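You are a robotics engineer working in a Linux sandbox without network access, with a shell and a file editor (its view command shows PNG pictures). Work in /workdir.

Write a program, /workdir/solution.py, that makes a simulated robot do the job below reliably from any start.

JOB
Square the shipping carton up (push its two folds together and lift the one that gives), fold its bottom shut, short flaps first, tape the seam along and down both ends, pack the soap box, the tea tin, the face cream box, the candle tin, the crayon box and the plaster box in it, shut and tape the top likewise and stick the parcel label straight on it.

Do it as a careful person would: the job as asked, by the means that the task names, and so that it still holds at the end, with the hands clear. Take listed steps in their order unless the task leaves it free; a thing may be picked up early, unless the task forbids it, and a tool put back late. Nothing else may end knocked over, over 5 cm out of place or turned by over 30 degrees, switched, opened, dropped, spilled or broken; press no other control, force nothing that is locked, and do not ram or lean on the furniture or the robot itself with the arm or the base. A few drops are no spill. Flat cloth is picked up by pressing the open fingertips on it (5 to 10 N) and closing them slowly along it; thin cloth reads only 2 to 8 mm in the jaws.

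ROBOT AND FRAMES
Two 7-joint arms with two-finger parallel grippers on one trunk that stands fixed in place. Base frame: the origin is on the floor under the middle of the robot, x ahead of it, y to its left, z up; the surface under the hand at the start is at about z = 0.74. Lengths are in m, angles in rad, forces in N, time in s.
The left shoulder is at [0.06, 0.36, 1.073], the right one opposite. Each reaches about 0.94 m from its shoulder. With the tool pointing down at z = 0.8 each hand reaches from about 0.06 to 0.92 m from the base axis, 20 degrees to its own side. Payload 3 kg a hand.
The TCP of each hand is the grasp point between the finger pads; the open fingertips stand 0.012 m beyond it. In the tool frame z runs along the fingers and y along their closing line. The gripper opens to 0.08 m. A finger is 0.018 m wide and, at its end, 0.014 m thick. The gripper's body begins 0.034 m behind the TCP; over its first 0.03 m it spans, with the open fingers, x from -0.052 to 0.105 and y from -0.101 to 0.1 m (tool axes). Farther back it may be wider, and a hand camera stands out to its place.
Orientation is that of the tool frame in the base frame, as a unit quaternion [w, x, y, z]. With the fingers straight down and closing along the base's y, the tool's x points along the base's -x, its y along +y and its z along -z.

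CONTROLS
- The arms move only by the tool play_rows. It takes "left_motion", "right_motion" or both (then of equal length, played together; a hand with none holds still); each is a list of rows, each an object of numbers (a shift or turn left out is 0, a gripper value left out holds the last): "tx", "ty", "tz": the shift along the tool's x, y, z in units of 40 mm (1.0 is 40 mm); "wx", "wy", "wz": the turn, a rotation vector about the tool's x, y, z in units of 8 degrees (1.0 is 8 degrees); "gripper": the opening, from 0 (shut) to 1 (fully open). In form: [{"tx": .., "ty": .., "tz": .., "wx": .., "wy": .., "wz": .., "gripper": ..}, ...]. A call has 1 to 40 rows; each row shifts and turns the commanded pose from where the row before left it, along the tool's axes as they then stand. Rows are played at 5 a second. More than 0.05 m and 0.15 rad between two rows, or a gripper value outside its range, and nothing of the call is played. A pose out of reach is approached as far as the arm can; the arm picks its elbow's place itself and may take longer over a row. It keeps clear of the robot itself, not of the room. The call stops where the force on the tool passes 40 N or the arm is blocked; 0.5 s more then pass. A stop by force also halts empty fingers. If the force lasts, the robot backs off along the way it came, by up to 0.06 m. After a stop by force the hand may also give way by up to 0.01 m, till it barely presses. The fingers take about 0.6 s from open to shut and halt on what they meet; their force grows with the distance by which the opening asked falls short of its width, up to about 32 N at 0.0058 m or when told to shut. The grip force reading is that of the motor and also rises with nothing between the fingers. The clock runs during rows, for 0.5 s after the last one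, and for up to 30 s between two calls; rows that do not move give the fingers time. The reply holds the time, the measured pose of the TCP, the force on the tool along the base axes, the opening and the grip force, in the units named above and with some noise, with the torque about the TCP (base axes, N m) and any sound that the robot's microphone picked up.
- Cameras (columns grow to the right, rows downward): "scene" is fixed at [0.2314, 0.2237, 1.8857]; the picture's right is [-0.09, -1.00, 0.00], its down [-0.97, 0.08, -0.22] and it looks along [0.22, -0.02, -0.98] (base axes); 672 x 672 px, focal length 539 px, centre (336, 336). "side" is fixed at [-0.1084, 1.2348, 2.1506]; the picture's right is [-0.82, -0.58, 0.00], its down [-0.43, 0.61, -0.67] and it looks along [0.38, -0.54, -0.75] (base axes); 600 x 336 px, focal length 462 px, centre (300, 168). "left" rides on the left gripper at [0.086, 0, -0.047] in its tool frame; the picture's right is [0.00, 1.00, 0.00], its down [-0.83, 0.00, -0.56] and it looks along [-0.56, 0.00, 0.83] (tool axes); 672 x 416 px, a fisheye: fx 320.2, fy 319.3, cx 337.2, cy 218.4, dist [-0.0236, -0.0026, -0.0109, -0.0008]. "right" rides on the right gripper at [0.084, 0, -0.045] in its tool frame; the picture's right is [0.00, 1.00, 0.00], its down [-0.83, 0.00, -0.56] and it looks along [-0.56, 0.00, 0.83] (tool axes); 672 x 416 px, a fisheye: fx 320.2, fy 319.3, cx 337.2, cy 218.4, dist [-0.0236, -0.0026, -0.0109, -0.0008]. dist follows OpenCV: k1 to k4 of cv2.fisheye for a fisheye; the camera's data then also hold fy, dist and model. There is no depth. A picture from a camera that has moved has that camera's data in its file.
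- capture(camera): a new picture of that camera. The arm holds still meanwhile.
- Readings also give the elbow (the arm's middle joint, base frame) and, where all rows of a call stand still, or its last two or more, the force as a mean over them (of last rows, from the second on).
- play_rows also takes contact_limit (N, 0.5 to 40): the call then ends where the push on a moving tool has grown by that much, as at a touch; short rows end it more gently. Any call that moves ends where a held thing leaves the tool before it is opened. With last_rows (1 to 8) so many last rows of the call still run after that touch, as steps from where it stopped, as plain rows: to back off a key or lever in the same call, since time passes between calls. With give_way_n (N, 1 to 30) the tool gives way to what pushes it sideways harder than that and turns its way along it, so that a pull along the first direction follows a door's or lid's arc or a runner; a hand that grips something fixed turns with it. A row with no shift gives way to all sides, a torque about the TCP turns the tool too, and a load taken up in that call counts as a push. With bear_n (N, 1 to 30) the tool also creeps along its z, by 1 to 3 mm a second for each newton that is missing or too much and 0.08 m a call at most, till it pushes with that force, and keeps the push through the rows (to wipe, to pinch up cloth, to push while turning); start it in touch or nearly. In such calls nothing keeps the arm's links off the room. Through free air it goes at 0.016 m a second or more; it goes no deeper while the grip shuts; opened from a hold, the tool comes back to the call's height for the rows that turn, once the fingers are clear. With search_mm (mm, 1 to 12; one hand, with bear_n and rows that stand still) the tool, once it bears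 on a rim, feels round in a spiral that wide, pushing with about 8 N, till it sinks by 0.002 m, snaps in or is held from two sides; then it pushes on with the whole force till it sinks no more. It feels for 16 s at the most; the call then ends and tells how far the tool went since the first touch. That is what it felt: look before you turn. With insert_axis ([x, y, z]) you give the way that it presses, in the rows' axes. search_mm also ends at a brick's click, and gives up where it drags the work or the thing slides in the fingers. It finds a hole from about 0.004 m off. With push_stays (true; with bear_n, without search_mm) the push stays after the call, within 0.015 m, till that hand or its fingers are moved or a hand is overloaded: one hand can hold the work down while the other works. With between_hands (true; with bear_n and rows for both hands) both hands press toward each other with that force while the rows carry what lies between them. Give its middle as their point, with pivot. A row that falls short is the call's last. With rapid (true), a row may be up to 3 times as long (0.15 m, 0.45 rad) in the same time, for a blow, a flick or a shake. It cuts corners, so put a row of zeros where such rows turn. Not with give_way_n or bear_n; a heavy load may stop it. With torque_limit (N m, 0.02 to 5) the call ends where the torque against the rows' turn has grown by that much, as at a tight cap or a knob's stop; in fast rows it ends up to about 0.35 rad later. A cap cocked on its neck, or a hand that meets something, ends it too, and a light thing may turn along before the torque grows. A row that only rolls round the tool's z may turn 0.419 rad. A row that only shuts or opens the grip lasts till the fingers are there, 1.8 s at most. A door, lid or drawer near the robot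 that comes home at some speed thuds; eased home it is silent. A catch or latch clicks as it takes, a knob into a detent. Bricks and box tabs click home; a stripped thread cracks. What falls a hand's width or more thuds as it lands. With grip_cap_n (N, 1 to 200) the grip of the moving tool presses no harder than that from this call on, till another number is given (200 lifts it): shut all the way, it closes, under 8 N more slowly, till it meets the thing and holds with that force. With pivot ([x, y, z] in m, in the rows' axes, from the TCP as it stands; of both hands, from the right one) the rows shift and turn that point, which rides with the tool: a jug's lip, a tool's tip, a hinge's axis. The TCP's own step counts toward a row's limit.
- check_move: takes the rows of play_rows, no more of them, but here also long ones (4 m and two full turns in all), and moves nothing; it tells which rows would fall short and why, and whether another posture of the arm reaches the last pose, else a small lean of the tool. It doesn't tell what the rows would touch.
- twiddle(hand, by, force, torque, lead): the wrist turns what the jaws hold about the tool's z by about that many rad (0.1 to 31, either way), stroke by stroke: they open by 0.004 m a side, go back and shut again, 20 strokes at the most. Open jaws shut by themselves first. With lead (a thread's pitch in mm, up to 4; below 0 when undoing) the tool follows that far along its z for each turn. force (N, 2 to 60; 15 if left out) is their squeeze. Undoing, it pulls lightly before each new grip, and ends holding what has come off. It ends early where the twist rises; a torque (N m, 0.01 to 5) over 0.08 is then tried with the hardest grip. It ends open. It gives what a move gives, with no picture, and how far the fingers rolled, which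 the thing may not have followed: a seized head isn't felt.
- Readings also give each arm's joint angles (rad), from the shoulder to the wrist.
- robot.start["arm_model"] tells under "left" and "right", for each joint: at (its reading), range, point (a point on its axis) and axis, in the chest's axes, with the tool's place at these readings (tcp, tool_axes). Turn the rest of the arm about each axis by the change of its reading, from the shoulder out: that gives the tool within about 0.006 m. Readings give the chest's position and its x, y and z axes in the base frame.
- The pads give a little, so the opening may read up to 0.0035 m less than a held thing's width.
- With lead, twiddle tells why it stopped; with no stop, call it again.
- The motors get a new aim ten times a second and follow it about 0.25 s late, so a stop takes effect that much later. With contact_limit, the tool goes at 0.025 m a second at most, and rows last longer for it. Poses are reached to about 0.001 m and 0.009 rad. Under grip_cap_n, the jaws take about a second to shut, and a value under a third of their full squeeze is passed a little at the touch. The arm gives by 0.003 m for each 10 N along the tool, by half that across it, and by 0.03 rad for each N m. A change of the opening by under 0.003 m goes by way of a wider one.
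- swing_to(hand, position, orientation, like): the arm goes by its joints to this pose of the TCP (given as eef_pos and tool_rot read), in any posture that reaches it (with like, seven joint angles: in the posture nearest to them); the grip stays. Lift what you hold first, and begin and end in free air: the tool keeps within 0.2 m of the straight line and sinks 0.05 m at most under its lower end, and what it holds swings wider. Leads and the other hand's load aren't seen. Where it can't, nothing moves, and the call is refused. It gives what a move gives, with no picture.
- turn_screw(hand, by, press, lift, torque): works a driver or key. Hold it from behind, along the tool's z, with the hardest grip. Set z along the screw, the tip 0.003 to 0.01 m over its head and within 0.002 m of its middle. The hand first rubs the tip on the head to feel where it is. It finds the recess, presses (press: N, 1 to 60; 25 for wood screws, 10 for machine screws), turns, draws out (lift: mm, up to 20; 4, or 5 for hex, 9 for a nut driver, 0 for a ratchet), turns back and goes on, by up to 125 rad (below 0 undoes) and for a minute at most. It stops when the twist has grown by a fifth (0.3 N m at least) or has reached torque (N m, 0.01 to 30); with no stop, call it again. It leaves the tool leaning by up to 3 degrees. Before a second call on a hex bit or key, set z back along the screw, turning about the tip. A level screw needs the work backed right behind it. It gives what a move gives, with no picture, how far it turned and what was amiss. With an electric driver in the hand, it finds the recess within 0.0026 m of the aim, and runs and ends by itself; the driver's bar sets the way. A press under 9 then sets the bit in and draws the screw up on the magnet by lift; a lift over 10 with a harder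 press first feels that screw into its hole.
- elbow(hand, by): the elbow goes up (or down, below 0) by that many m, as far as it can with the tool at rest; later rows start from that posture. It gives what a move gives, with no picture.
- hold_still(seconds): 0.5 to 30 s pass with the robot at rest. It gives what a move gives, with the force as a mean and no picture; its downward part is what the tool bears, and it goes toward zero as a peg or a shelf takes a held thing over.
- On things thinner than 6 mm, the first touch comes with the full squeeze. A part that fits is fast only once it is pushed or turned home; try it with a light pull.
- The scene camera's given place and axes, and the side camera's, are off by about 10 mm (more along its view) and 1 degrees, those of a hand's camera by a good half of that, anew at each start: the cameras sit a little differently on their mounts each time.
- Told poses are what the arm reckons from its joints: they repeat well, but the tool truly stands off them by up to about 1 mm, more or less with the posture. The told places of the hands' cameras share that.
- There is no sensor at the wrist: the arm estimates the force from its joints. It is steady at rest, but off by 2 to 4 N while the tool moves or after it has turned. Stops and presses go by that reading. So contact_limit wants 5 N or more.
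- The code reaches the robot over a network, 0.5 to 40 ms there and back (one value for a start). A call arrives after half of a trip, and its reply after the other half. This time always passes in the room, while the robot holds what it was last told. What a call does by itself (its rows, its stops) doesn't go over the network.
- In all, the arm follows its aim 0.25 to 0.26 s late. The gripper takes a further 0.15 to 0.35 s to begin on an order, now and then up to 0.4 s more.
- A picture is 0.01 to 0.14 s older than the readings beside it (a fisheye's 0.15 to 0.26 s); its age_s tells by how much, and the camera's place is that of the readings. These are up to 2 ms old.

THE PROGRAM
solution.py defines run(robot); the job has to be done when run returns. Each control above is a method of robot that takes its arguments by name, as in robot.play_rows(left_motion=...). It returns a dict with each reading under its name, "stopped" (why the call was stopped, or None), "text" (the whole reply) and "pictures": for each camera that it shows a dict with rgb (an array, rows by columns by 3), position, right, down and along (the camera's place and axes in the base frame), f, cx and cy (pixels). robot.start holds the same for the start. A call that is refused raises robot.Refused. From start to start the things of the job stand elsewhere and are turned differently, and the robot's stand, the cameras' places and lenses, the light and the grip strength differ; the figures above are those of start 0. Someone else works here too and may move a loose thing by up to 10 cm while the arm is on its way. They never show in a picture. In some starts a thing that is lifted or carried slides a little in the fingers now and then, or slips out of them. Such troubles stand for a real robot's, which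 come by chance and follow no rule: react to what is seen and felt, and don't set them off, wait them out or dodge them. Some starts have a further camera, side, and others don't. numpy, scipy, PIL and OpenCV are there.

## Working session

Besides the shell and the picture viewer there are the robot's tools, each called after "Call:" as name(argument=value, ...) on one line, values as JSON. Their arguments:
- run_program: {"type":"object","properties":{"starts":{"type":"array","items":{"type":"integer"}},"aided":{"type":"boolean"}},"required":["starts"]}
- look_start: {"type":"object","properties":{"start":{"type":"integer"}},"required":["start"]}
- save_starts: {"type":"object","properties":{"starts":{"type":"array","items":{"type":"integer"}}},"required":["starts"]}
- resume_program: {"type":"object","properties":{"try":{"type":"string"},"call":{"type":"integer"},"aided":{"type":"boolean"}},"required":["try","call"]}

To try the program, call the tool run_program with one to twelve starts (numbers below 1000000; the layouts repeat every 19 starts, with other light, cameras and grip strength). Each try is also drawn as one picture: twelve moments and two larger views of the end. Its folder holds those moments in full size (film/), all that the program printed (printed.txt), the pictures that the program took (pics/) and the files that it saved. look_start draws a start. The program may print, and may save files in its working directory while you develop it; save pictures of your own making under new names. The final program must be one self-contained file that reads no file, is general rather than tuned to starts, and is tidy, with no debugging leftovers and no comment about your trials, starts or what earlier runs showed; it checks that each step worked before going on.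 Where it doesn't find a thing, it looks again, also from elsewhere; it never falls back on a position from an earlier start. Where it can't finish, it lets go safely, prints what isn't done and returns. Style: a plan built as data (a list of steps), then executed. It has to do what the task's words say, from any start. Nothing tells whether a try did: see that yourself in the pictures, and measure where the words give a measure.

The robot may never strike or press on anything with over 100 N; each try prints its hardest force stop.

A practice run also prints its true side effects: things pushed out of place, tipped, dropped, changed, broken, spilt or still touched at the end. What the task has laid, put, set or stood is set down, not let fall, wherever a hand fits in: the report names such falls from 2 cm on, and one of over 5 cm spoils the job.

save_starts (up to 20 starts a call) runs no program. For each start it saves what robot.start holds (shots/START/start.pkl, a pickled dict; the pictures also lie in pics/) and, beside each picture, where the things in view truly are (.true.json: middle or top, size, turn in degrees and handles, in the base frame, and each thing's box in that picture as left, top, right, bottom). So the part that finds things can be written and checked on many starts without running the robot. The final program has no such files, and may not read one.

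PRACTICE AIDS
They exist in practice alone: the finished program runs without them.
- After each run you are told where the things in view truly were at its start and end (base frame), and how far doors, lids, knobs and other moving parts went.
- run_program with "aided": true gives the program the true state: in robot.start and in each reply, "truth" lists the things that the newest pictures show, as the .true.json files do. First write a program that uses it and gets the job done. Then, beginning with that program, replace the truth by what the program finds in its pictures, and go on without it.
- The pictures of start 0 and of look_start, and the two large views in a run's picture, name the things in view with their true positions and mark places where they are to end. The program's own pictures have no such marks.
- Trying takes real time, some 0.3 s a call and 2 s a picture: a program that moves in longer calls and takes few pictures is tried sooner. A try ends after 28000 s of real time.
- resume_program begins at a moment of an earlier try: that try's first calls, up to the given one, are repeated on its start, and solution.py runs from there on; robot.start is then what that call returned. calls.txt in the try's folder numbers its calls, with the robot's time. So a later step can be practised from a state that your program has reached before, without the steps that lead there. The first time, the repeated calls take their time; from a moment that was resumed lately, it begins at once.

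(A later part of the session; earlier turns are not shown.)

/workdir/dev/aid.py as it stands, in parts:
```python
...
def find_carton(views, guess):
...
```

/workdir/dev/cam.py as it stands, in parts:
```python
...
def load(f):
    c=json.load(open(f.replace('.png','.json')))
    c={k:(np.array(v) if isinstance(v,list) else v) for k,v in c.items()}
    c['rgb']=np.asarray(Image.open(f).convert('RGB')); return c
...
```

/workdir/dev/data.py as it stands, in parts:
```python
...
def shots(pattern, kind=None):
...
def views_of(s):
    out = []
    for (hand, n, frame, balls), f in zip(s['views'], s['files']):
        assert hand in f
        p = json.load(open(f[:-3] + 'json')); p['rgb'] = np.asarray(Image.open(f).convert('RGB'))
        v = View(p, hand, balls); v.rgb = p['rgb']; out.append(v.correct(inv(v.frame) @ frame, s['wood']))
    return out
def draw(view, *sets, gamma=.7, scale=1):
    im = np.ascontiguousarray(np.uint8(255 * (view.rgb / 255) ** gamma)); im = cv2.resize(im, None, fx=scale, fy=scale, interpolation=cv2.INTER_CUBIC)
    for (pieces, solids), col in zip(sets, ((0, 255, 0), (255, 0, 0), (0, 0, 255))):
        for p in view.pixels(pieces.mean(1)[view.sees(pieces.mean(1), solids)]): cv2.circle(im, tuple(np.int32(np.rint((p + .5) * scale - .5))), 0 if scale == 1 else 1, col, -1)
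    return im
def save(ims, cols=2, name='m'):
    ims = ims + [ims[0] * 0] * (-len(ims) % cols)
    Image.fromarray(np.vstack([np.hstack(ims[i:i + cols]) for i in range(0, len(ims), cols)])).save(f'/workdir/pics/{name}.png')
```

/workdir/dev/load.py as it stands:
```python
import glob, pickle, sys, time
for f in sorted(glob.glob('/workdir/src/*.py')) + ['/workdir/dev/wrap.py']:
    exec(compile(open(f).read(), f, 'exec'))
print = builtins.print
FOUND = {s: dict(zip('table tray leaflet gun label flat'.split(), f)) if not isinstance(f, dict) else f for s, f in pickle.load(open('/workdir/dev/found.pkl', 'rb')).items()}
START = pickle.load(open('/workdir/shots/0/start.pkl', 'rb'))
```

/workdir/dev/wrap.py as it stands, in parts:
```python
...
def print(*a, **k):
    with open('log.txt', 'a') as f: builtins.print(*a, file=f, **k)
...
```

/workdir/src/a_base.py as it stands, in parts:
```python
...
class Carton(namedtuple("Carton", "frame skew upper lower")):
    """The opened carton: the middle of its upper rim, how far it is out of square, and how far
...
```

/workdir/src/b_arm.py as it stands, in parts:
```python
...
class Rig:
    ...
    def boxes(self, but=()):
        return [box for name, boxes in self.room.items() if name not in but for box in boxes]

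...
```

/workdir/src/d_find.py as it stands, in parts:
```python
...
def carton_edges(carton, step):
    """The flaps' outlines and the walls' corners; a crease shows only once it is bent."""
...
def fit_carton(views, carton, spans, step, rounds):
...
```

Call:
run_program(starts=[2,3,4,8], aided=true)

```text
start 2: the program ran to its end; ended at 313 s after 179 calls; force stops 1, the hardest at 43 N; side effects: goods soap is still touched; picture: runs/052_start2/film.png
truly, at the start (base frame, m): shipping carton middle [0.635, 0.01, 0.742], turned -85.0 degrees; soap box middle [0.483, 0.234, 0.758], turned 100.0 degrees; shipping carton inside top [0.591, 0.006, 0.828], turned -85.0 degrees; tea tin middle [0.471, 0.333, 0.765], turned 117.0 degrees; face cream box middle [0.46, 0.432, 0.765], turned 93.0 degrees; candle tin middle [0.568, 0.244, 0.761], turned 62.0 degrees; crayon box middle [0.557, 0.343, 0.754], turned 95.0 degrees; plaster box middle [0.545, 0.442, 0.757], turned 101.0 degrees; parcel label middle [0.625, -0.524, 0.815], turned -88.0 degrees; shipping carton front bottom flap middle [0.542, 0.001, 0.742], turned to 0.0 degrees (shut 90.0, open 0.0); shipping carton left bottom flap middle [0.542, 0.037, 0.749], turned to 0.0 degrees (shut 90.0, open 0.0); shipping carton back bottom flap middle [0.558, -0.168, 0.752], turned to 0.0 degrees (shut 90.0, open 0.0); picking tray middle [0.514, 0.338, 0.747], turned 97.0 degrees; shipping carton left wall middle [0.632, 0.045, 0.749], turned to 2.0 degrees (shut 90.0, open 0.0); shipping carton back wall middle [0.651, -0.159, 0.752], turned to 178.0 degrees (shut 90.0, open 0.0); shipping carton left top flap middle [0.722, 0.054, 0.749], turned to 0.0 degrees (shut 90.0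, open 0.0)
truly, at the end (base frame, m): shipping carton middle [0.572, 0.086, 0.792], turned -11.0 degrees; soap box middle [0.512, 0.25, 0.758], turned 99.0 degrees; shipping carton inside top [0.555, 0.001, 0.748], turned -11.0 degrees; tea tin middle [0.472, 0.333, 0.765], turned 117.0 degrees; face cream box middle [0.46, 0.432, 0.765], turned 93.0 degrees; candle tin middle [0.569, 0.244, 0.761], turned 62.0 degrees; crayon box middle [0.557, 0.343, 0.754], turned 95.0 degrees; plaster box middle [0.545, 0.442, 0.757], turned 101.0 degrees; parcel label middle [0.625, -0.524, 0.815], turned -88.0 degrees; picking tray middle [0.514, 0.338, 0.747], turned 97.0 degrees; shipping carton front top flap middle [0.578, 0.116, 0.874], turned to -45.0 degrees (shut 90.0, open 0.0); shipping carton front bottom flap middle [0.564, 0.044, 0.742], turned to 90.0 degrees (shut 90.0, open 0.0); shipping carton left wall middle [0.439, 0.024, 0.792], turned to 87.7 degrees (shut 90.0, open 0.0); shipping carton left bottom flap middle [0.481, 0.017, 0.745], turned to 89.7 degrees (shut 90.0, open 0.0); shipping carton left top flap middle [0.407, 0.029, 0.868], turned to -47.4 degrees (shut 90.0, open 0.0); shipping carton back top flap middle [0.539, -0.115, 0.874], turned to -45.1 degrees (shut 90.0, open 0.0)
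truly, parts that move: shipping carton front bottom flap turns from 90 (shut) to 0 (open) degrees: 0 at the start, -1.5 to 90.1 on the way, 90 at the end; shipping carton left bottom flap turns from 90 (shut) to 0 (open) degrees: 0 at the start, 0 to 125.8 on the way, 89.7 at the end; shipping carton back bottom flap turns from 90 (shut) to 0 (open) degrees: 0 at the start, -1.4 to 90.2 on the way, 90 at the end; shipping carton left wall turns from 90 (shut) to 0 (open) degrees: 2 at the start, 2 to 135 on the way, 87.7 at the end; shipping carton back wall turns from 90 (shut) to 0 (open) degrees: 178 at the start, 45 to 178 on the way, 92.3 at the end; shipping carton left top flap turns from 90 (shut) to 0 (open) degrees: 0 at the start, -89.7 to 0 on the way, -47.4 at the end; shipping carton front top flap turns from 90 (shut) to 0 (open) degrees: 0 at the start, -85.5 to 0.1 on the way, -45 at the end; shipping carton back top flap turns from 90 (shut) to 0 (open) degrees: 0 at the start, -85.6 to 1.1 on the way, -45.1 at the end
failed at 14 pack the soap box  short of its aim")
<run_path>.Trouble: stopped in row 5 (left hand): the force on the tool passed its limit at 43 N (the readings are from after the stop); the commanded pose is now the measured one

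start 3: the program ran to its end; ended at 695 s after 420 calls; force stops 0; side effects: none; picture: runs/052_start3/film.png
truly, at the start (base frame, m): shipping carton middle [0.599, 0.059, 0.742], turned -82.0 degrees; soap box middle [0.561, 0.328, 0.758], turned 59.0 degrees; shipping carton inside top [0.555, 0.053, 0.828], turned -82.0 degrees; tea tin middle [0.617, 0.41, 0.765], turned 76.0 degrees; face cream box middle [0.674, 0.493, 0.765], turned 52.0 degrees; candle tin middle [0.632, 0.279, 0.761], turned 21.0 degrees; crayon box middle [0.688, 0.362, 0.754], turned 54.0 degrees; plaster box middle [0.745, 0.445, 0.757], turned 60.0 degrees; parcel label middle [0.691, -0.48, 0.815], turned -80.0 degrees; shipping carton back bottom flap middle [0.53, -0.123, 0.752], turned to 0.0 degrees (shut 90.0, open 0.0); shipping carton front bottom flap middle [0.506, 0.046, 0.742], turned to 0.0 degrees (shut 90.0, open 0.0); shipping carton right bottom flap middle [0.539, -0.157, 0.745], turned to -0.0 degrees (shut 90.0, open 0.0); shipping carton left bottom flap middle [0.505, 0.081, 0.749], turned to 0.0 degrees (shut 90.0, open 0.0); shipping carton back wall middle [0.623, -0.109, 0.752], turned to 178.0 degrees (shut 90.0, open 0.0); shipping carton right wall middle [0.628, -0.144, 0.745], turned to 2.0 degrees (shut 90.0, open 0.0); shipping carton left wall middle [0.594, 0.094, 0.749], turned to 2.0 degrees (shut 90.0, open 0.0)
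truly, at the end (base frame, m): shipping carton middle [0.597, 0.097, 0.793], turned -7.0 degrees; soap box middle [0.496, -0.023, 0.761], turned 90.0 degrees; shipping carton inside top [0.586, 0.011, 0.748], turned -7.0 degrees; tea tin middle [0.681, 0.029, 0.768], turned 82.0 degrees; candle tin middle [0.593, 0.044, 0.761], turned 57.0 degrees; parcel label middle [0.574, -0.056, 0.845], turned -98.0 degrees; shipping carton front top flap middle [0.591, 0.054, 0.843], turned to 89.8 degrees (shut 90.0, open 0.0); shipping carton left top flap middle [0.511, 0.022, 0.84], turned to 89.7 degrees (shut 90.0, open 0.0); shipping carton back top flap middle [0.587, -0.033, 0.843], turned to 89.8 degrees (shut 90.0, open 0.0); shipping carton back wall middle [0.581, -0.076, 0.792], turned to 92.3 degrees (shut 90.0, open 0.0); shipping carton left wall middle [0.468, 0.026, 0.793], turned to 87.7 degrees (shut 90.0, open 0.0); shipping carton right top flap middle [0.667, -0.001, 0.84], turned to 89.7 degrees (shut 90.0, open 0.0); shipping carton left bottom flap middle [0.511, 0.022, 0.746], turned to 89.7 degrees (shut 90.0, open 0.0); shipping carton front bottom flap middle [0.591, 0.054, 0.742], turned to 89.9 degrees (shut 90.0, open 0.0); shipping carton back bottom flap middle [0.587, -0.033, 0.742], turned to 89.9 degrees (shut 90.0, open 0.0); shipping carton right wall middle [0.71, -0.005, 0.793], turned to 87.7 degrees (shut 90.0, open 0.0)
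truly, parts that move: shipping carton back bottom flap turns from 90 (shut) to 0 (open) degrees: 0 at the start, -1.4 to 90.1 on the way, 89.9 at the end; shipping carton front bottom flap turns from 90 (shut) to 0 (open) degrees: 0 at the start, -1.4 to 89.9 on the way, 89.9 at the end; shipping carton right bottom flap turns from 90 (shut) to 0 (open) degrees: -0 at the start, -0 to 123.7 on the way, 89.7 at the end; shipping carton left bottom flap turns from 90 (shut) to 0 (open) degrees: 0 at the start, 0 to 122.1 on the way, 89.7 at the end; shipping carton back wall turns from 90 (shut) to 0 (open) degrees: 178 at the start, 45 to 178 on the way, 92.3 at the end; shipping carton right wall turns from 90 (shut) to 0 (open) degrees: 2 at the start, 2 to 135 on the way, 87.7 at the end; shipping carton left wall turns from 90 (shut) to 0 (open) degrees: 2 at the start, 2 to 135 on the way, 87.7 at the end; shipping carton left top flap turns from 90 (shut) to 0 (open) degrees: 0 at the start, -90.2 to 117.6 on the way, 89.7 at the end

start 4: the program ran to its end; ended at 579 s after 338 calls; force stops 1, the hardest at 50 N; side effects: tape gun is still touched; picture: runs/052_start4/film.png
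truly, at the start (base frame, m): shipping carton middle [0.602, 0.167, 0.742], turned -97.0 degrees; soap box middle [0.665, 0.49, 0.758], turned 11.0 degrees; shipping carton inside top [0.558, 0.173, 0.828], turned -97.0 degrees; tea tin middle [0.764, 0.504, 0.765], turned 28.0 degrees; face cream box middle [0.863, 0.518, 0.765], turned 4.0 degrees; candle tin middle [0.677, 0.405, 0.761], turned -27.0 degrees; crayon box middle [0.776, 0.419, 0.754], turned 6.0 degrees; plaster box middle [0.875, 0.433, 0.757], turned 12.0 degrees; parcel label middle [0.722, -0.429, 0.815], turned -79.0 degrees; shipping carton back wall middle [0.582, -0.001, 0.752], turned to 178.0 degrees (shut 90.0, open 0.0); shipping carton back bottom flap middle [0.488, 0.01, 0.752], turned to 0.0 degrees (shut 90.0, open 0.0); shipping carton right bottom flap middle [0.488, -0.025, 0.745], turned to -0.0 degrees (shut 90.0, open 0.0); shipping carton back top flap middle [0.675, -0.012, 0.752], turned to 0.0 degrees (shut 90.0, open 0.0); shipping carton front bottom flap middle [0.509, 0.179, 0.742], turned to 0.0 degrees (shut 90.0, open 0.0); shipping carton left wall middle [0.606, 0.202, 0.749], turned to 2.0 degrees (shut 90.0, open 0.0); shipping carton front top flap middle [0.695, 0.156, 0.742], turned to 0.0 degrees (shut 90.0, open 0.0)
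truly, at the end (base frame, m): shipping carton middle [0.578, 0.115, 0.792], turned -10.0 degrees; soap box middle [0.47, 0.005, 0.761], turned 87.0 degrees; shipping carton inside top [0.562, 0.03, 0.748], turned -10.0 degrees; tea tin middle [0.656, 0.053, 0.768], turned 37.0 degrees; face cream box middle [0.483, 0.082, 0.768], turned 80.0 degrees; candle tin middle [0.569, 0.068, 0.76], turned -22.0 degrees; crayon box middle [0.642, -0.027, 0.757], turned 73.0 degrees; plaster box middle [0.557, -0.004, 0.756], turned -100.0 degrees; parcel label middle [0.722, -0.429, 0.815], turned -79.0 degrees; shipping carton front top flap middle [0.57, 0.073, 0.843], turned to 90.3 degrees (shut 90.0, open 0.0); blue tape gun middle [0.707, 0.027, 0.965], turned 138.0 degrees; shipping carton right top flap middle [0.64, 0.015, 0.839], turned to 90.0 degrees (shut 90.0, open 0.0); shipping carton left top flap middle [0.485, 0.043, 0.839], turned to 90.0 degrees (shut 90.0, open 0.0); shipping carton back top flap middle [0.554, -0.022, 0.869], turned to 53.0 degrees (shut 90.0, open 0.0); shipping carton front bottom flap middle [0.57, 0.072, 0.742], turned to 90.0 degrees (shut 90.0, open 0.0); shipping carton right wall middle [0.683, 0.008, 0.792], turned to 89.7 degrees (shut 90.0, open 0.0)
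truly, parts that move: shipping carton back wall turns from 90 (shut) to 0 (open) degrees: 178 at the start, 45 to 178 on the way, 90.3 at the end; shipping carton back bottom flap turns from 90 (shut) to 0 (open) degrees: 0 at the start, -1.5 to 90.3 on the way, 90 at the end; shipping carton right bottom flap turns from 90 (shut) to 0 (open) degrees: -0 at the start, -0 to 126.8 on the way, 89.7 at the end; shipping carton back top flap turns from 90 (shut) to 0 (open) degrees: 0 at the start, -86.8 to 89.9 on the way, 53 at the end; shipping carton front bottom flap turns from 90 (shut) to 0 (open) degrees: 0 at the start, -2.7 to 90 on the way, 90 at the end; shipping carton left wall turns from 90 (shut) to 0 (open) degrees: 2 at the start, 2 to 135 on the way, 89.7 at the end; shipping carton front top flap turns from 90 (shut) to 0 (open) degrees: 0 at the start, -86.1 to 90.3 on the way, 90.3 at the end; shipping carton left bottom flap turns from 90 (shut) to 0 (open) degrees: 0 at the start, 0 to 124.7 on the way, 89.7 at the end
failed at 25 tape the top  short of its aim")
<run_path>.Trouble: stopped in row 2 (left hand): the force on the tool passed its limit at 50 N (the readings are from after the stop); the commanded pose is now the measured one

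start 8: the program ran to its end; ended at 193 s after 104 calls; force stops 1, the hardest at 40 N; side effects: parcel back bottom is still touched; parcel front bottom is still touched; picture: runs/052_start8/film.png
truly, at the start (base frame, m): shipping carton middle [0.512, 0.142, 0.742], turned -85.0 degrees; soap box middle [0.451, 0.469, 0.758], turned 17.0 degrees; shipping carton inside top [0.468, 0.138, 0.828], turned -85.0 degrees; tea tin middle [0.548, 0.493, 0.765], turned 34.0 degrees; face cream box middle [0.645, 0.516, 0.765], turned 10.0 degrees; candle tin middle [0.471, 0.385, 0.761], turned -21.0 degrees; crayon box middle [0.568, 0.409, 0.754], turned 12.0 degrees; plaster box middle [0.665, 0.433, 0.757], turned 18.0 degrees; parcel label middle [0.589, -0.378, 0.815], turned -85.0 degrees; shipping carton back top flap middle [0.62, -0.019, 0.752], turned to 0.0 degrees (shut 90.0, open 0.0); carton leaflet middle [0.864, 0.066, 0.873], turned -94.0 degrees; shipping carton front top flap middle [0.606, 0.15, 0.742], turned to 0.0 degrees (shut 90.0, open 0.0); shipping carton back wall middle [0.527, -0.027, 0.752], turned to 178.0 degrees (shut 90.0, open 0.0); picking tray middle [0.558, 0.451, 0.747], turned 14.0 degrees; shipping carton left top flap middle [0.599, 0.185, 0.749], turned to 0.0 degrees (shut 90.0, open 0.0); shipping carton left wall middle [0.509, 0.177, 0.749], turned to 2.0 degrees (shut 90.0, open 0.0)
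truly, at the end (base frame, m): shipping carton middle [0.426, 0.235, 0.876], turned -171.0 degrees; soap box middle [0.451, 0.469, 0.758], turned 17.0 degrees; shipping carton inside top [0.439, 0.149, 0.921], turned -171.0 degrees; tea tin middle [0.548, 0.493, 0.765], turned 34.0 degrees; face cream box middle [0.645, 0.516, 0.765], turned 10.0 degrees; candle tin middle [0.471, 0.385, 0.761], turned -21.0 degrees; crayon box middle [0.568, 0.409, 0.754], turned 12.0 degrees; plaster box middle [0.665, 0.433, 0.757], turned 18.0 degrees; parcel label middle [0.589, -0.378, 0.815], turned -85.0 degrees; shipping carton right bottom flap middle [0.358, 0.135, 0.923], turned to 89.7 degrees (shut 90.0, open 0.0); shipping carton front bottom flap middle [0.432, 0.192, 0.929], turned to 87.0 degrees (shut 90.0, open 0.0); shipping carton back bottom flap middle [0.439, 0.105, 0.929], turned to 87.3 degrees (shut 90.0, open 0.0); blue tape gun middle [0.547, -0.214, 0.769], turned 2.0 degrees; shipping carton right wall middle [0.315, 0.13, 0.876], turned to 87.7 degrees (shut 90.0, open 0.0); shipping carton back wall middle [0.446, 0.062, 0.876], turned to 92.3 degrees (shut 90.0, open 0.0); shipping carton left bottom flap middle [0.513, 0.162, 0.923], turned to 89.7 degrees (shut 90.0, open 0.0)
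truly, parts that move: shipping carton back top flap turns from 90 (shut) to 0 (open) degrees: 0 at the start, 0 to 0 on the way, 0 at the end; shipping carton front top flap turns from 90 (shut) to 0 (open) degrees: 0 at the start, 0 to 0.1 on the way, 0.1 at the end; shipping carton back wall turns from 90 (shut) to 0 (open) degrees: 178 at the start, 45 to 178 on the way, 92.3 at the end; shipping carton left top flap turns from 90 (shut) to 0 (open) degrees: 0 at the start, 0 to 0 on the way, -0 at the end; shipping carton left wall turns from 90 (shut) to 0 (open) degrees: 2 at the start, 2 to 135.1 on the way, 87.7 at the end; shipping carton back bottom flap turns from 90 (shut) to 0 (open) degrees: 0 at the start, -1 to 90.3 on the way, 87.3 at the end; shipping carton front bottom flap turns from 90 (shut) to 0 (open) degrees: 0 at the start, -0.2 to 90.2 on the way, 87 at the end; shipping carton left bottom flap turns from 90 (shut) to 0 (open) degrees: 0 at the start, 0 to 126.6 on the way, 89.7 at the end
failed at 7 take the tape gun ments)
         ~~~~~~~~~~~^^^^^^^^^^^^^^^^^^^^^^
  File "solution.py", line 1559, in take_gun
    raise Trouble("the tape gun is not in the hand")
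<run_path>.Trouble: the tape gun is not in the hand
```

View /workdir/runs/052_start3/film.png

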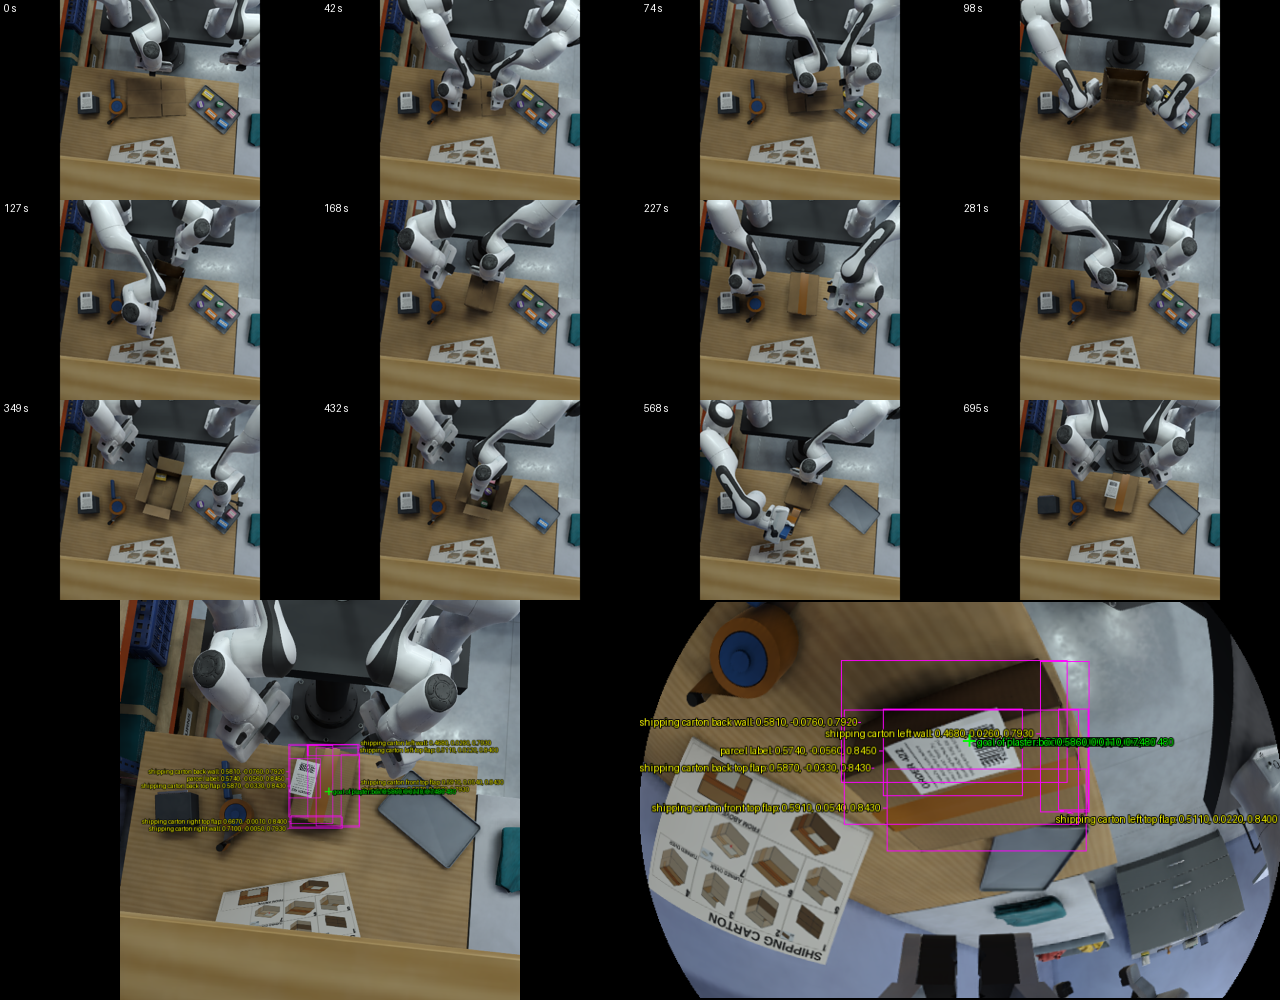

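```bash
cd /workdir; cat dev/lg; for s in 2 3 4 8; do echo "--- $s"; grep -E '^(CARTON|FLAT|GUN|LABEL|ITEM|==)' runs/052_start$s/log.txt | sed -n '11,$p' | sed 's/ \+/ /g; s/(call.*//; s/^== \([0-9]*\).*/|\1/; s/CARTON ([^)]*)/C/; s/\. / /g; s/\.\]/]/g' | tr '\n' ' '; echo; done
```

```text
#!/bin/bash
# lg run_glob first last : compact log of steps
for d in /workdir/runs/$1*; do echo "--- $(basename $d)"; awk -v a=${2:-0} -v b=${3:-99} '/^== /{k=$2} k>=a&&k<=b' $d/log.txt | grep -v '^ *[~^]*$' | grep -v "${4:-hold t=}" | sed -e 's/\([^0-9]\)0\.\([0-9]\)/\1.\2/g; s/ bw=[0-9]*//; s/ rw=[0-9]*//; s/, /,/g; s/ (the readings.*//; s/  */ /g' | cut -c1-200; done
--- 2
|1 FLAT (0.636,0.006,-85) err [ 1 -4] 0 |2 FLAT (0.600,0.016,-94) err [0 2] 0 C sk 2 [0 0 0 0] moved [21 1] err [-0 -1] 0 0 0 |3 C sk -0 [0 0 0 0] moved [1 0] err [-0 -1] 0 0 0 |4 C sk 5 [ 0 0 0 -2] moved [9 1] err [-0 -3] 1 1 2 |5 C sk 2 [70 68 0 -2] moved [2 1] err [-1 -2] 0 -1 2 |6 C sk 2 [90 90 90 90] moved [12 6] err [-1 -2] 0 0 1 |7 GUN (0.522,-0.373,-4) err [-0 -2] 0 |8 |9 C sk 4 [90 90 90 90] moved [20 7] err [-1 -2] 0 1 0 |10 C sk -3 [90 90 90 90] moved [2 0] err [ 0 -0] 3 -5 0 C sk -2 [0 0 0 0] moved [3 1] err [ 0 -1] 0 0 1 |11 C sk -2 [ 0 0 0 -2] moved [5 1] err [-1 -3] 0 1 2 |12 C sk -2 [-48 -48 0 -2] moved [2 0] err [-0 -3] 0 1 2 |13 C sk -1 [-48 -50 -46 -48] moved [1 0] err [-0 -1] 0 1 4 |14 ITEM soap (0.482,0.233,100) err [-1 -1] 0 
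--- 3
|1 FLAT (0.599,0.058,-82) err [-0 -1] 0 |2 FLAT (0.566,0.060,-80) err [-0 5] 0 C sk 2 [0 0 0 0] moved [4 1] err [-1 2] 0 0 0 |3 C sk 1 [0 0 0 0] moved [2 0] err [-1 2] 0 0 0 |4 C sk 3 [ 0 2 0 -2] moved [4 0] err [-0 1] 0 0 2 |5 C sk 2 [70 66 0 -4] moved [1 1] err [-0 1] 0 -1 3 |6 C sk 2 [90 90 90 90] moved [8 4] err [-2 0] 0 0 1 |7 GUN (0.584,-0.331,12) err [-1 2] 1 |8 |9 C sk 2 [90 90 90 90] moved [31 9] err [0 2] 0 0 0 |10 C sk -2 [90 90 90 90] moved [49 8] err [1 6] 2 -4 0 C sk -2 [2 2 0 0] moved [1 1] err [-0 2] 1 0 2 |11 C sk -3 [ 2 2 -2 0] moved [3 0] err [-3 2] 1 0 2 |12 C sk -2 [-46 -48 -2 0] moved [1 0] err [-1 1] 1 0 2 |13 C sk -1 [-46 -50 -48 -46] moved [1 1] err [-1 1] 1 1 3 |14 ITEM soap (0.562,0.330,59) err [1 2] 0 C sk -1 [-48 -46 -48 -46] moved [2 0] err [-2 1] 0 1 1 |15 ITEM tea (0.618,0.413,-15) err [1 3] -1 C sk -2 [-48 -44 -46 -44] moved [2 0] err [-2 -1] 1 1 3 |16 ITEM face (0.675,0.495,52) err [1 2] 0 C sk -2 [-48 -44 -46 -44] moved [1 0] err [-2 -0] 1 0 3 |17 ITEM cand (0.634,0.281,-15) err [2 2] -36 C sk -2 [-48 -44 -46 -44] moved [0 0] err [-3 -0] 1 0 3 |18 ITEM cray (0.690,0.364,53) err [2 2] -1 C sk -2 [-48 -44 -44 -44] moved [1 0] err [-3 -1] 1 0 3 |19 ITEM plas (0.746,0.446,60) err [1 1] 0 C sk -2 [-48 -44 -44 -44] moved [3 0] err [-2 -1] 1 0 3 |20 C sk -2 [ 6 6 -48 -44] moved [1 0] err [-0 2] 1 1 2 |21 C sk -2 [ 6 6 -16 -14] moved [0 0] err [-0 2] 0 0 2 |22 C sk -3 [ 66 64 -14 -16] moved [6 2] err [-1 1] 0 0 2 |23 C sk -1 [90 90 90 90] moved [2 0] err [-1 -0] 0 1 27 |24 GUN (0.587,-0.328,12) |25 |26 CARTON NOT SEEN; guess (0.560,0.012,-13) sk -1 [90 90 90 90] truth (0.588,0.012,-7) sk -2 [90 63 90 90] C sk -2 [90 90 90 90] moved [34 6] err [ -2 -22] 0 0 0 |27 LABEL (0.690,-0.479,10) err [-1 1] 0 C sk -1 [90 90 90 90] moved [6 0] err [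 -8 -21] 0 1 0 
--- 4
|1 FLAT (0.603,0.170,-97) err [1 3] 0 |2 FLAT (0.599,0.173,-91) err [-2 3] 0 C sk 1 [0 0 0 0] moved [23 0] err [0 3] 0 -1 0 |3 C sk 2 [ 2 0 -2 0] moved [3 0] err [0 3] 0 1 2 |4 C sk 3 [0 0 0 0] moved [4 1] err [0 3] 0 0 1 |5 C sk 2 [68 68 0 0] moved [1 0] err [1 3] 0 0 1 |6 C sk 3 [90 90 90 90] moved [1 1] err [1 2] 0 1 0 |7 GUN (0.568,-0.274,-1) err [2 1] 0 |8 |9 C sk 0 [90 90 90 90] moved [36 10] err [2 3] 0 0 0 |10 C sk 0 [90 90 90 90] moved [2 1] err [1 0] 1 0 0 C sk -0 [0 0 2 2] moved [3 0] err [1 1] 1 0 2 |11 C sk 0 [0 0 2 0] moved [2 0] err [1 1] 1 1 3 |12 C sk 0 [-48 -46 2 0] moved [0 0] err [1 1] 0 0 3 |13 C sk -0 [-48 -46 -46 -46] moved [1 0] err [1 2] 0 0 2 |14 ITEM soap (0.667,0.490,11) err [ 2 -0] 0 C sk 0 [-48 -46 -44 -46] moved [1 1] err [-1 2] 1 0 2 |15 ITEM tea (0.766,0.505,-15) err [2 1] -43 C sk 0 [-50 -46 -44 -46] moved [1 1] err [0 1] 0 1 2 |16 ITEM face (0.865,0.517,4) err [ 2 -1] 0 C sk -0 [-50 -46 -44 -46] moved [1 0] err [1 1] 0 0 2 |17 ITEM cand (0.680,0.405,-15) err [3 0] 12 C sk -0 [-50 -46 -44 -46] moved [2 0] err [0 1] 0 0 2 |18 ITEM cray (0.778,0.418,6) err [ 2 -1] 0 C sk -0 [-50 -44 -44 -46] moved [0 0] err [0 2] 1 0 4 |19 ITEM plas (0.876,0.433,12) err [1 1] 0 C sk -0 [-50 -44 -44 -48] moved [3 0] err [0 2] 0 0 4 |20 C sk -0 [ 6 6 -44 -46] moved [1 0] err [2 2] 0 0 1 |21 C sk -0 [ 6 6 -14 -14] moved [1 0] err [1 1] 0 0 0 |22 C sk -1 [ 64 62 -14 -14] moved [2 1] err [1 3] 0 -1 1 |23 C sk 1 [90 90 90 90] moved [4 0] err [1 0] 0 1 28 |24 GUN (0.571,-0.271,-1) |25 
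--- 8
|1 FLAT (0.512,0.141,-85) err [-0 -1] 0 |2 FLAT (0.522,0.164,-94) err [ 2 -1] 0 C sk 1 [0 0 0 0] moved [9 1] err [-1 1] 0 0 0 |3 C sk 1 [0 0 0 0] moved [1 0] err [-0 1] 0 0 0 |4 C sk 3 [0 0 0 0] moved [2 0] err [-0 2] 0 0 1 |5 C sk 1 [68 70 0 0] moved [1 1] err [-1 3] 1 -1 1 |6 C sk 2 [90 90 90 90] moved [3 2] err [-1 1] 0 0 0 |7 GUN (0.455,-0.235,2) err [2 1] 0 
```

```bash
cd /workdir; dev/lg 052_start3 8 8; dev/lg 052_start3 10 10 | head -14; dev/lg 052_start3 25 25; dev/lg 052_start4 25 25 | grep -v '^ *File\|^ *rig\|^ *ret\|^ *raise\|^ *try'
```

```text
--- 052_start3
== 8 tape the bottom (call 102,cpu 34,04:47:30)
 #105 play25 t=191.7 R(.829,-.004,1.137) F(-4,4,-2) o22.0 M-.1 | 
 #108 play8 t=195.0 R(.853,-.008,1.030) F(-2,5,-2) o22.0 M-.2 | 
 #109 play26 t=200.7 R(.716,.012,1.134) F(-2,5,2) o22.0 M.0 | heard: rip,rip,rip 
 #110 play4 t=202.1 R(.709,.011,1.103) F(-1,5,6) o22.0 M.5 | C=590,100,876,172,90 heard: rip 
 #111 play2 t=203.0 L(.510,.030,.967) F(-0,1,1) o59.5 | 
 #112 play12 t=206.0 L(.585,.086,.976) F(-9,3,6) o79.7 | 
 #113 play2 t=206.9 L(.585,.086,.949) F(-8,4,8) o79.7 | 
 #114 play2 t=207.9 L(.585,.086,.944) F(-8,4,11) o79.7 | 
 #115 play20 t=212.4 R(.332,.061,1.097) F(-3,2,4) o22.0 M-.5 | heard: rip,rip,rip 
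 #116 play3 t=213.5 R(.320,.062,1.082) F(-5,1,-2) o22.0 M.3 | bluet@r=37,1,-18,18,-9 
 #117 play11 t=216.2 R(.303,.065,1.011) F(-8,1,-2) o22.0 M.6 | C=605,104,876,-179,90 heard: rip 
 #118 play8 t=218.4 R(.364,.057,1.061) F(-8,1,-2) o22.3 M.7 | C=608,105,876,-179,90 heard: snap 
 #119 play5 t=219.9 R(.372,.057,1.161) F(-3,3,-2) o22.0 M.1 | 
 #120 play3 t=221.0 L(.592,.145,1.025) F(-7,3,7) o79.7 | 
--- 052_start3
== 10 turn the carton upright (call 135,cpu 36,04:49:21)
 #136 play16 t=244.9 L(.605,.162,.930) F(-4,4,3) o30.1 R(.613,-.123,.930) F(-4,-3,1) o29.8 | 
 #137 play2 t=245.9 L(.606,.135,.891) F(-4,4,2) o30.1 R(.612,-.095,.890) F(-1,-3,1) o29.8 | 
 #138 play4 t=247.2 L(.609,.122,.890) F(-5,22,5) o30.4 R(.614,-.084,.890) F(-2,-20,3) o29.8 | C=610,106,876,-179,90 
 #139 play16 t=250.9 L(.568,.124,.880) F(-10,20,9) o30.1 R(.567,-.082,.878) F(-1,-22,-1) o29.8 | C=582,108,880,177,90 
 #140 play4 t=252.2 L(.566,.132,.868) F(-9,3,8) o30.1 R(.567,-.087,.867) F(-1,-5,-1) o29.8 | C=580,109,863,-90,88 
 #141 play3 t=253.5 L(.566,.175,.927) F(-10,2,9) o30.1 R(.566,-.132,.926) F(0,-6,-1) o29.8 | 
 #142 swin t=256.9 L(.478,.160,1.103) F(-5,2,4) o30.1 | C=557,61,863,-82,88 
 #143 play1 t=257.6 L(.479,.160,1.103) F(-6,2,4) o30.1 | 
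 #144 play10 t=260.2 R(.479,-.117,1.102) F(-1,-3,-0) o29.8 | 
CARTON (.520,-.026,-82) sk -2 [90 90 90 90] moved [49. 8.] err [1. 6.] 2 -4 0
 #148 play13 t=265.1 L(.577,.127,.921) F(-4,3,2) o30.1 R(.617,-.157,.921) F(-3,-4,1) o29.8 | 
 #149 play2 t=266.1 L(.581,.099,.881) F(-3,3,2) o30.1 R(.613,-.129,.880) F(-2,-3,1) o29.8 | 
--- 052_start3
== 25 tape the top (call 335,cpu 63,04:57:56)
 #338 play18 t=568.2 R(.812,-.028,1.054) F(-3,4,-2) o22.0 M-.1 | 
 #341 play8 t=571.6 R(.836,-.033,.947) F(-3,5,-2) o22.0 M-.2 | 
 #342 play26 t=577.3 R(.701,-.003,1.049) F(-1,5,-0) o22.0 M.1 | heard: rip,rip 
 #343 play4 t=578.7 R(.694,-.001,1.019) F(-0,4,7) o22.0 M.6 | heard: rip 
 #344 play2 t=579.6 L(.502,.028,.884) F(5,-2,-4) o59.8 | 
 #345 play12 t=582.6 L(.577,.084,.893) F(-2,0,2) o79.7 | 
 #346 play2 t=583.5 L(.578,.084,.866) F(-2,1,4) o79.7 | 
 #347 play2 t=584.4 L(.577,.084,.860) F(-3,2,6) o80.0 | 
 #348 play20 t=589.1 R(.323,.083,1.013) F(-4,3,3) o22.0 M-.3 | bluet@r=37,1,-18,18,-13 heard: rip,rip,rip 
 #349 play3 t=590.2 R(.311,.086,1.003) F(-5,2,9) o22.3 M-1.1 | 
 #350 play1 t=590.9 R(.307,.086,1.000) F(-2,2,-1) o22.0 M.1 | 
 #351 play10 t=593.4 R(.294,.089,.928) F(-7,2,-2) o22.0 M.7 | C=596,99,792,-8,90 soapb=495,-21,761,90,0 teati=679,31,768,82,0 facec=505,59,768,81,0 candle=591,45,760,57,0 crayon=669,-42,757,80,0 plast
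 #352 play8 t=595.6 R(.353,.075,.978) F(-9,2,-0) o22.6 M.8 | bluet@r=37,2,-16,15,-15 heard: snap 
 #353 play5 t=597.1 R(.362,.074,1.079) F(-3,3,-3) o22.6 M-.1 | 
 #354 play3 t=598.2 L(.590,.142,.942) F(-2,1,2) o79.7 | 
--- 052_start4
== 25 tape the top (call 324,cpu 67,04:57:45)
 #327 play17 t=563.8 R(.817,-.001,1.052) F(1,0,-7) o21.9 M.3 | 
 #330 play8 t=567.0 R(.841,-.006,.946) F(2,-0,-5) o21.9 M.3 | bluet@r=39,1,-7,18,17 
 #331 play26 t=572.7 R(.705,.020,1.048) F(4,-1,-6) o21.9 M.5 | 
 #332 play4 t=574.2 R(.697,.021,1.018) F(4,0,1) o21.9 M.9 | 
 #333 play2 t=575.1 L(.506,.044,.884) F(0,-5,0) o60.3 | btf=66 
 #334 play12 t=578.1 L(.574,.101,.891) F(-17,2,2) o77.7 | btf=53 ftf=90 
 #335 play2 t=579.2 L(.579,.102,.886) F(-6,-2,6) o79.4 | STOP stopped in row 2 (left hand): the force on the tool passed its limit at 50 N
Traceback (most recent call last):
<run_path>.Trouble: stopped in row 2 (left hand): the force on the tool passed its limit at 50 N
```

```bash
cd /workdir; dev/lg 052_start2 14 14 | grep '^ #\|^[A-Z]'; dev/lg 052_start8 7 7 | grep '^ #\|^[A-Z]'; grep STOP runs/052_start8/log.txt | cut -c1-250
```

```text
 #172 play5 t=309.8 L(.480,.240,.854) F(7,-2,2) o62.1 R(.444,-.201,1.126) F(-0,2,2) o80.1 | 
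ITEM soap (.482,.233,100) err [-1. -1.] 0
 #175 play1 t=311.8 L(.481,.241,.853) F(5,-0,2) o62.1 | 
 #176 play5 t=313.4 L(.487,.239,.783) F(6,-2,2) o62.1 | soapb=512,250,758,99,0 STOP stopped in row 5 (left hand): the force on the tool passed its limit at 43 N
Traceback (most recent call last):
GUN (.455,-.235,2) err [2. 1.] 0
 #98 play3 t=190.4 R(.495,-.233,.803) F(0,-0,0) o45.1 | 
 #99 play3 t=191.6 R(.495,-.233,.758) F(1,1,-0) o45.1 | 
 #100 play1 t=192.3 R(.495,-.233,.753) F(0,1,0) o45.1 | 
 #101 play1 t=193.2 R(.495,-.234,.752) F(-12,-1,27) o34.9 | bbf=87 fbf=87 STOP stopped in row 1 (right hand): the force on the tool passed its limit at 40 N
Traceback (most recent call last):
```

```bash
cd /workdir; cat dev/data.py dev/mont.py dev/sub.py; python3 - <<'E'
import pickle
for s in (2,3,4):
    S=pickle.load(open(f'runs/052_start{s}/shots.pkl','rb'))
    print(s,[(x['kind'][:5],x['step'],[v[1] for v in x['views']]) for x in S if x['step'] in (8,9,25,26,27)])
E
ls runs/052_start4/pics | tail -8; head -c 600 runs/052_start3/calls.txt
```

```text
"""recorded views with truth"""
exec(open('/workdir/dev/load.py').read())
import json, os
from PIL import Image
exec(open('/workdir/dev/aid.py').read().split('def record(')[0])
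def shots(pattern, kind=None):
    for d in sorted(glob.glob('/workdir/runs/' + pattern)):
        if not os.path.exists(d + '/shots.pkl'): continue
        pics = [p for p in sorted(glob.glob(d + '/pics/*.png'), key=lambda p: int(os.path.basename(p).split('_')[0])) if '/000_' not in p]
        S = pickle.load(open(d + '/shots.pkl', 'rb'))
        ok = lambda o: all(v[1] + o <= len(pics) and v[0] in pics[v[1] - 1 + o] and norm(json.load(open(pics[v[1] - 1 + o][:-3] + 'json'))['position'] - v[2][:3, 3]) < .025 for s in S for v in s['views'])
        off = next((o for o in (0, 1, 2) if ok(o)), None)
        if off is None: continue
        for k, s in enumerate(S):
            if kind and s['kind'] != kind: continue
            s['name'] = f"{os.path.basename(d).replace('start', '')}:{k} step {s['step']}"; s['files'] = [pics[v[1] - 1 + off] for v in s['views']]
            yield s
def views_of(s):
    out = []
    for (hand, n, frame, balls), f in zip(s['views'], s['files']):
        assert hand in f
        p = json.load(open(f[:-3] + 'json')); p['rgb'] = np.asarray(Image.open(f).convert('RGB'))
        v = View(p, hand, balls); v.rgb = p['rgb']; out.append(v.correct(inv(v.frame) @ frame, s['wood']))
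    return out
def draw(view, *sets, gamma=.7, scale=1):
    im = np.ascontiguousarray(np.uint8(255 * (view.rgb / 255) ** gamma)); im = cv2.resize(im, None, fx=scale, fy=scale, interpolation=cv2.INTER_CUBIC)
    for (pieces, solids), col in zip(sets, ((0, 255, 0), (255, 0, 0), (0, 0, 255))):
        for p in view.pixels(pieces.mean(1)[view.sees(pieces.mean(1), solids)]): cv2.circle(im, tuple(np.int32(np.rint((p + .5) * scale - .5))), 0 if scale == 1 else 1, col, -1)
    return im
def save(ims, cols=2, name='m'):
    ims = ims + [ims[0] * 0] * (-len(ims) % cols)
    Image.fromarray(np.vstack([np.hstack(ims[i:i + cols]) for i in range(0, len(ims), cols)])).save(f'/workdir/pics/{name}.png')
#!/usr/bin/env python3
"""mont.py out cols scale gamma files..."""
import sys, numpy as np
from PIL import Image, ImageDraw
out,cols,sc,gam=sys.argv[1],int(sys.argv[2]),float(sys.argv[3]),float(sys.argv[4])
ims=[]
for f in sys.argv[5:]:
    crop=None
    if ':' in f: f,c=f.split(':'); crop=tuple(map(int,c.split(',')))
    im=Image.open(f).convert('RGB')
    if crop: im=im.crop(crop)
    im=im.resize((int(im.width*sc),int(im.height*sc)),Image.LANCZOS)
    im=Image.fromarray((255*(np.asarray(im)/255.)**gam).astype('uint8'))
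    ImageDraw.Draw(im).text((3,3),f.split('/')[-1],fill=(255,255,0)); ims.append(im)
w=max(i.width for i in ims);h=max(i.height for i in ims)
W=Image.new('RGB',(w*min(cols,len(ims)),h*((len(ims)+cols-1)//cols)))
for i,im in enumerate(ims): W.paste(im,(w*(i%cols),h*(i//cols)))
W.save('/workdir/pics/'+out+'.png')
def sub(f, a, b):
    f = f if '/' in f else [p for p in __import__('glob').glob('/workdir/src/' + f + '_*.py')][0]
    s = open(f).read(); assert s.count(a) == 1, (f, a, s.count(a)); open(f, 'w').write(s.replace(a, b))
def span(f, a, b, new):
    """replace from the start of a up to (not including) b"""
    f = f if '/' in f else [p for p in __import__('glob').glob('/workdir/src/' + f + '_*.py')][0]
    s = open(f).read(); assert s.count(a) == 1, (f, a, s.count(a)); i = s.index(a); j = s.index(b, i + 1) if b else len(s); open(f, 'w').write(s[:i] + new + s[j:])
2 [('held', 8, [25]), ('held', 8, [26]), ('carto', 9, [27, 28])]
3 [('held', 8, [25]), ('held', 8, [26]), ('carto', 9, [27, 28]), ('held', 25, [59]), ('held', 25, [60]), ('carto', 26, [61, 62]), ('carto', 26, [63, 64]), ('label', 27, [65]), ('heldl', 27, [66, 67]), ('carto', 27, [68, 69])]
4 [('held', 8, [25]), ('held', 8, [26]), ('carto', 9, [27, 28]), ('held', 25, [59]), ('held', 25, [60])]
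371_right.json
371_right.png
379_scene.json
379_scene.png
380_left.json
380_left.png
381_right.json
381_right.png
1 1.4 s play_rows
2 2.4 s hold_still
3 2.4 s capture
4 2.5 s capture
5 4.8 s play_rows
6 5.8 s hold_still
7 5.8 s capture
8 5.9 s capture
9 8.8 s play_rows
10 9.8 s hold_still
11 9.9 s capture
12 9.9 s capture
13 12.7 s play_rows
14 13.7 s hold_still
15 13.7 s capture
16 13.8 s capture
17 16.3 s play_rows
18 17.4 s hold_still
19 17.4 s capture
20 17.4 s capture
21 36.1 s play_rows
22 37.1 s hold_still
23 37.2 s capture
24 37.2 s capture
25 40.3 s play_rows
26 41.6 s play_rows
27 43.2 s play_rows
28 44.1 s play_rows
29 46.6 s play_rows
30 47.7 s hold_still
31 47.7 s capture
32 47.7 s capture
33
```

```bash
cd /workdir; ls runs/052_start3/pics/*.png | tail -13 | xargs -n1 basename | tr '\n' ' '; a=runs/052_start3/pics; f=($(ls $a/*.png | tail -11)); python3 dev/mont.py m 3 .7 .55 ${f[1]} runs/052_start4/pics/371_right.png runs/052_start4/pics/381_right.png ${f[2]} ${f[3]} runs/052_start4/pics/379_scene.png:130,0,672,416 ${f[7]} ${f[8]} ${f[10]}
```

```text
364_right.png 367_right.png 379_right.png 383_right.png 416_left.png 417_right.png 423_left.png 424_right.png 427_right.png 441_left.png 442_right.png 465_left.png 466_right.png 
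```

View /workdir/pics/m.png

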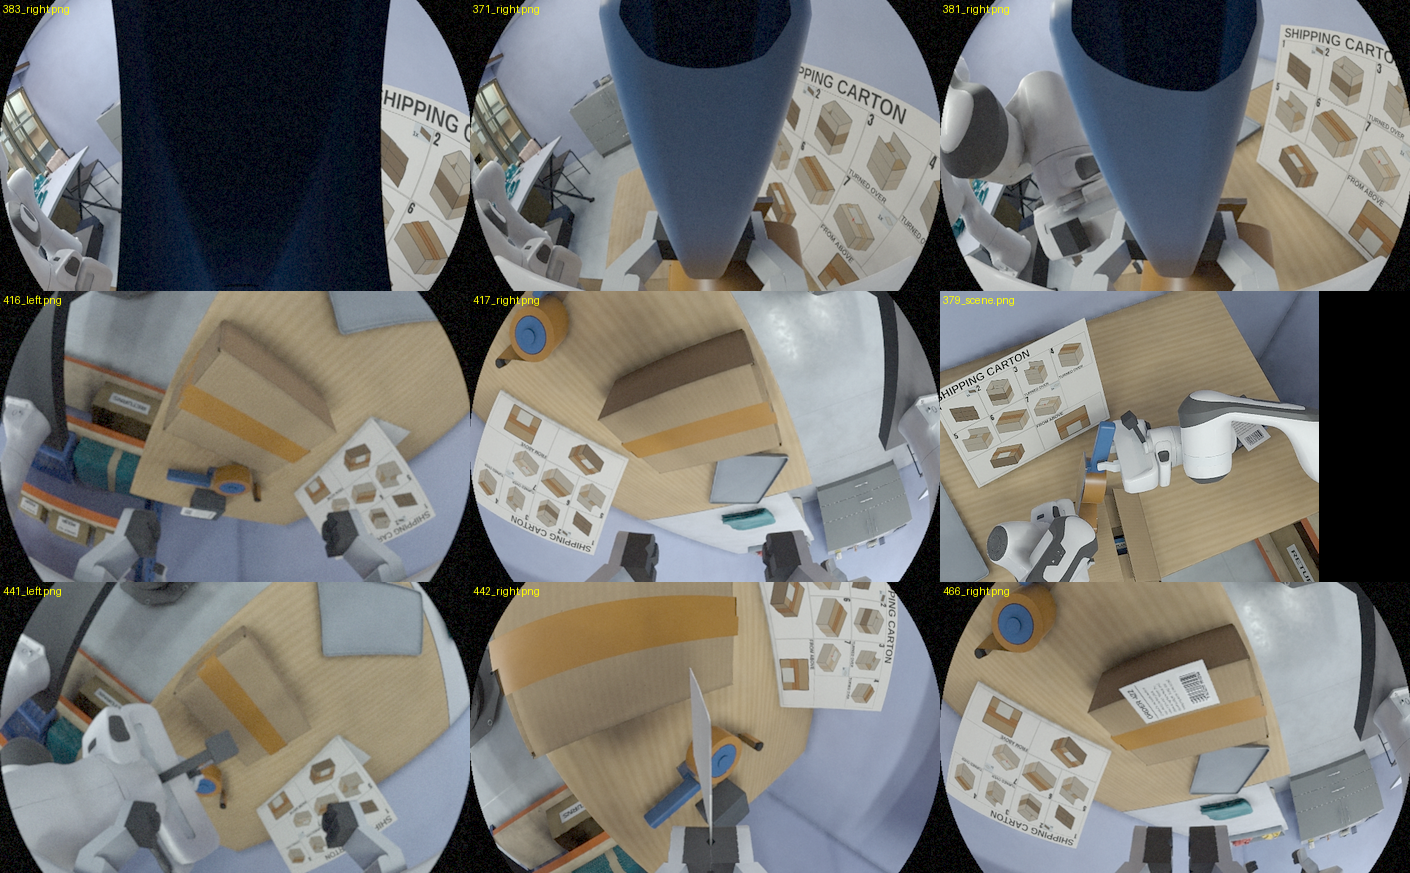

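```bash
cd /workdir; cat > /tmp/t.py <<'E'
exec(open('/workdir/dev/data.py').read())
ims=[]
for s in shots('052_*','carton'):
    if s['step'] not in (6,9,23,26,27) : continue
    V=views_of(s); g,t=(Carton(*a) for a in s['args']); t=t._replace(upper=(90,)*4)
    c,q=fit_carton(V,t,(0.004,0.004,1.5,2),0.008,(1,.35,.12)); f=find_carton(V,g)
    print(s['name'],'from truth q %.2f'%q,((c.frame-t.frame)[:2,3]*1000).round(),'found',f and (((f.frame-t.frame)[:2,3]*1000).round(), round(fit_carton(V,f,(0.004,0.004,1.5,2),0.008,(.12,))[1],2)))
    if s['step']==26: ims+=[draw(v,(carton_edges(c,.008),c.boxes()),*([(carton_edges(f,.008),f.boxes())] if f else [])) for v in V]
save(ims)
E
python3 /tmp/t.py
```

```text
052_2:15 step 6 from truth q 0.70 [ 0. -1.] found (array([-1., -2.]), np.float64(0.71))
052_2:19 step 9 from truth q 0.42 [-0. -0.] found (array([-1., -2.]), np.float64(0.39))
052_3:15 step 6 from truth q 0.68 [-1.  2.] found (array([-2.,  0.]), np.float64(0.7))
052_3:19 step 9 from truth q 0.40 [1. 2.] found (array([0., 2.]), np.float64(0.37))
052_3:40 step 23 from truth q 0.62 [1. 1.] found (array([-1., -0.]), np.float64(0.61))
052_3:44 step 26 from truth q 0.34 [0. 1.] found None
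052_3:45 step 26 from truth q 0.30 [1. 1.] found (array([ -2., -22.]), np.float64(0.42))
052_3:48 step 27 from truth q 0.32 [-1.  3.] found (array([ -8., -21.]), np.float64(0.36))
052_4:15 step 6 from truth q 0.59 [1. 3.] found (array([1., 2.]), np.float64(0.62))
052_4:19 step 9 from truth q 0.51 [3. 3.] found (array([2., 3.]), np.float64(0.53))
052_4:40 step 23 from truth q 0.64 [2. 2.] found (array([1., 0.]), np.float64(0.7))
052_8:15 step 6 from truth q 0.60 [-0.  2.] found (array([-1.,  1.]), np.float64(0.61))
```

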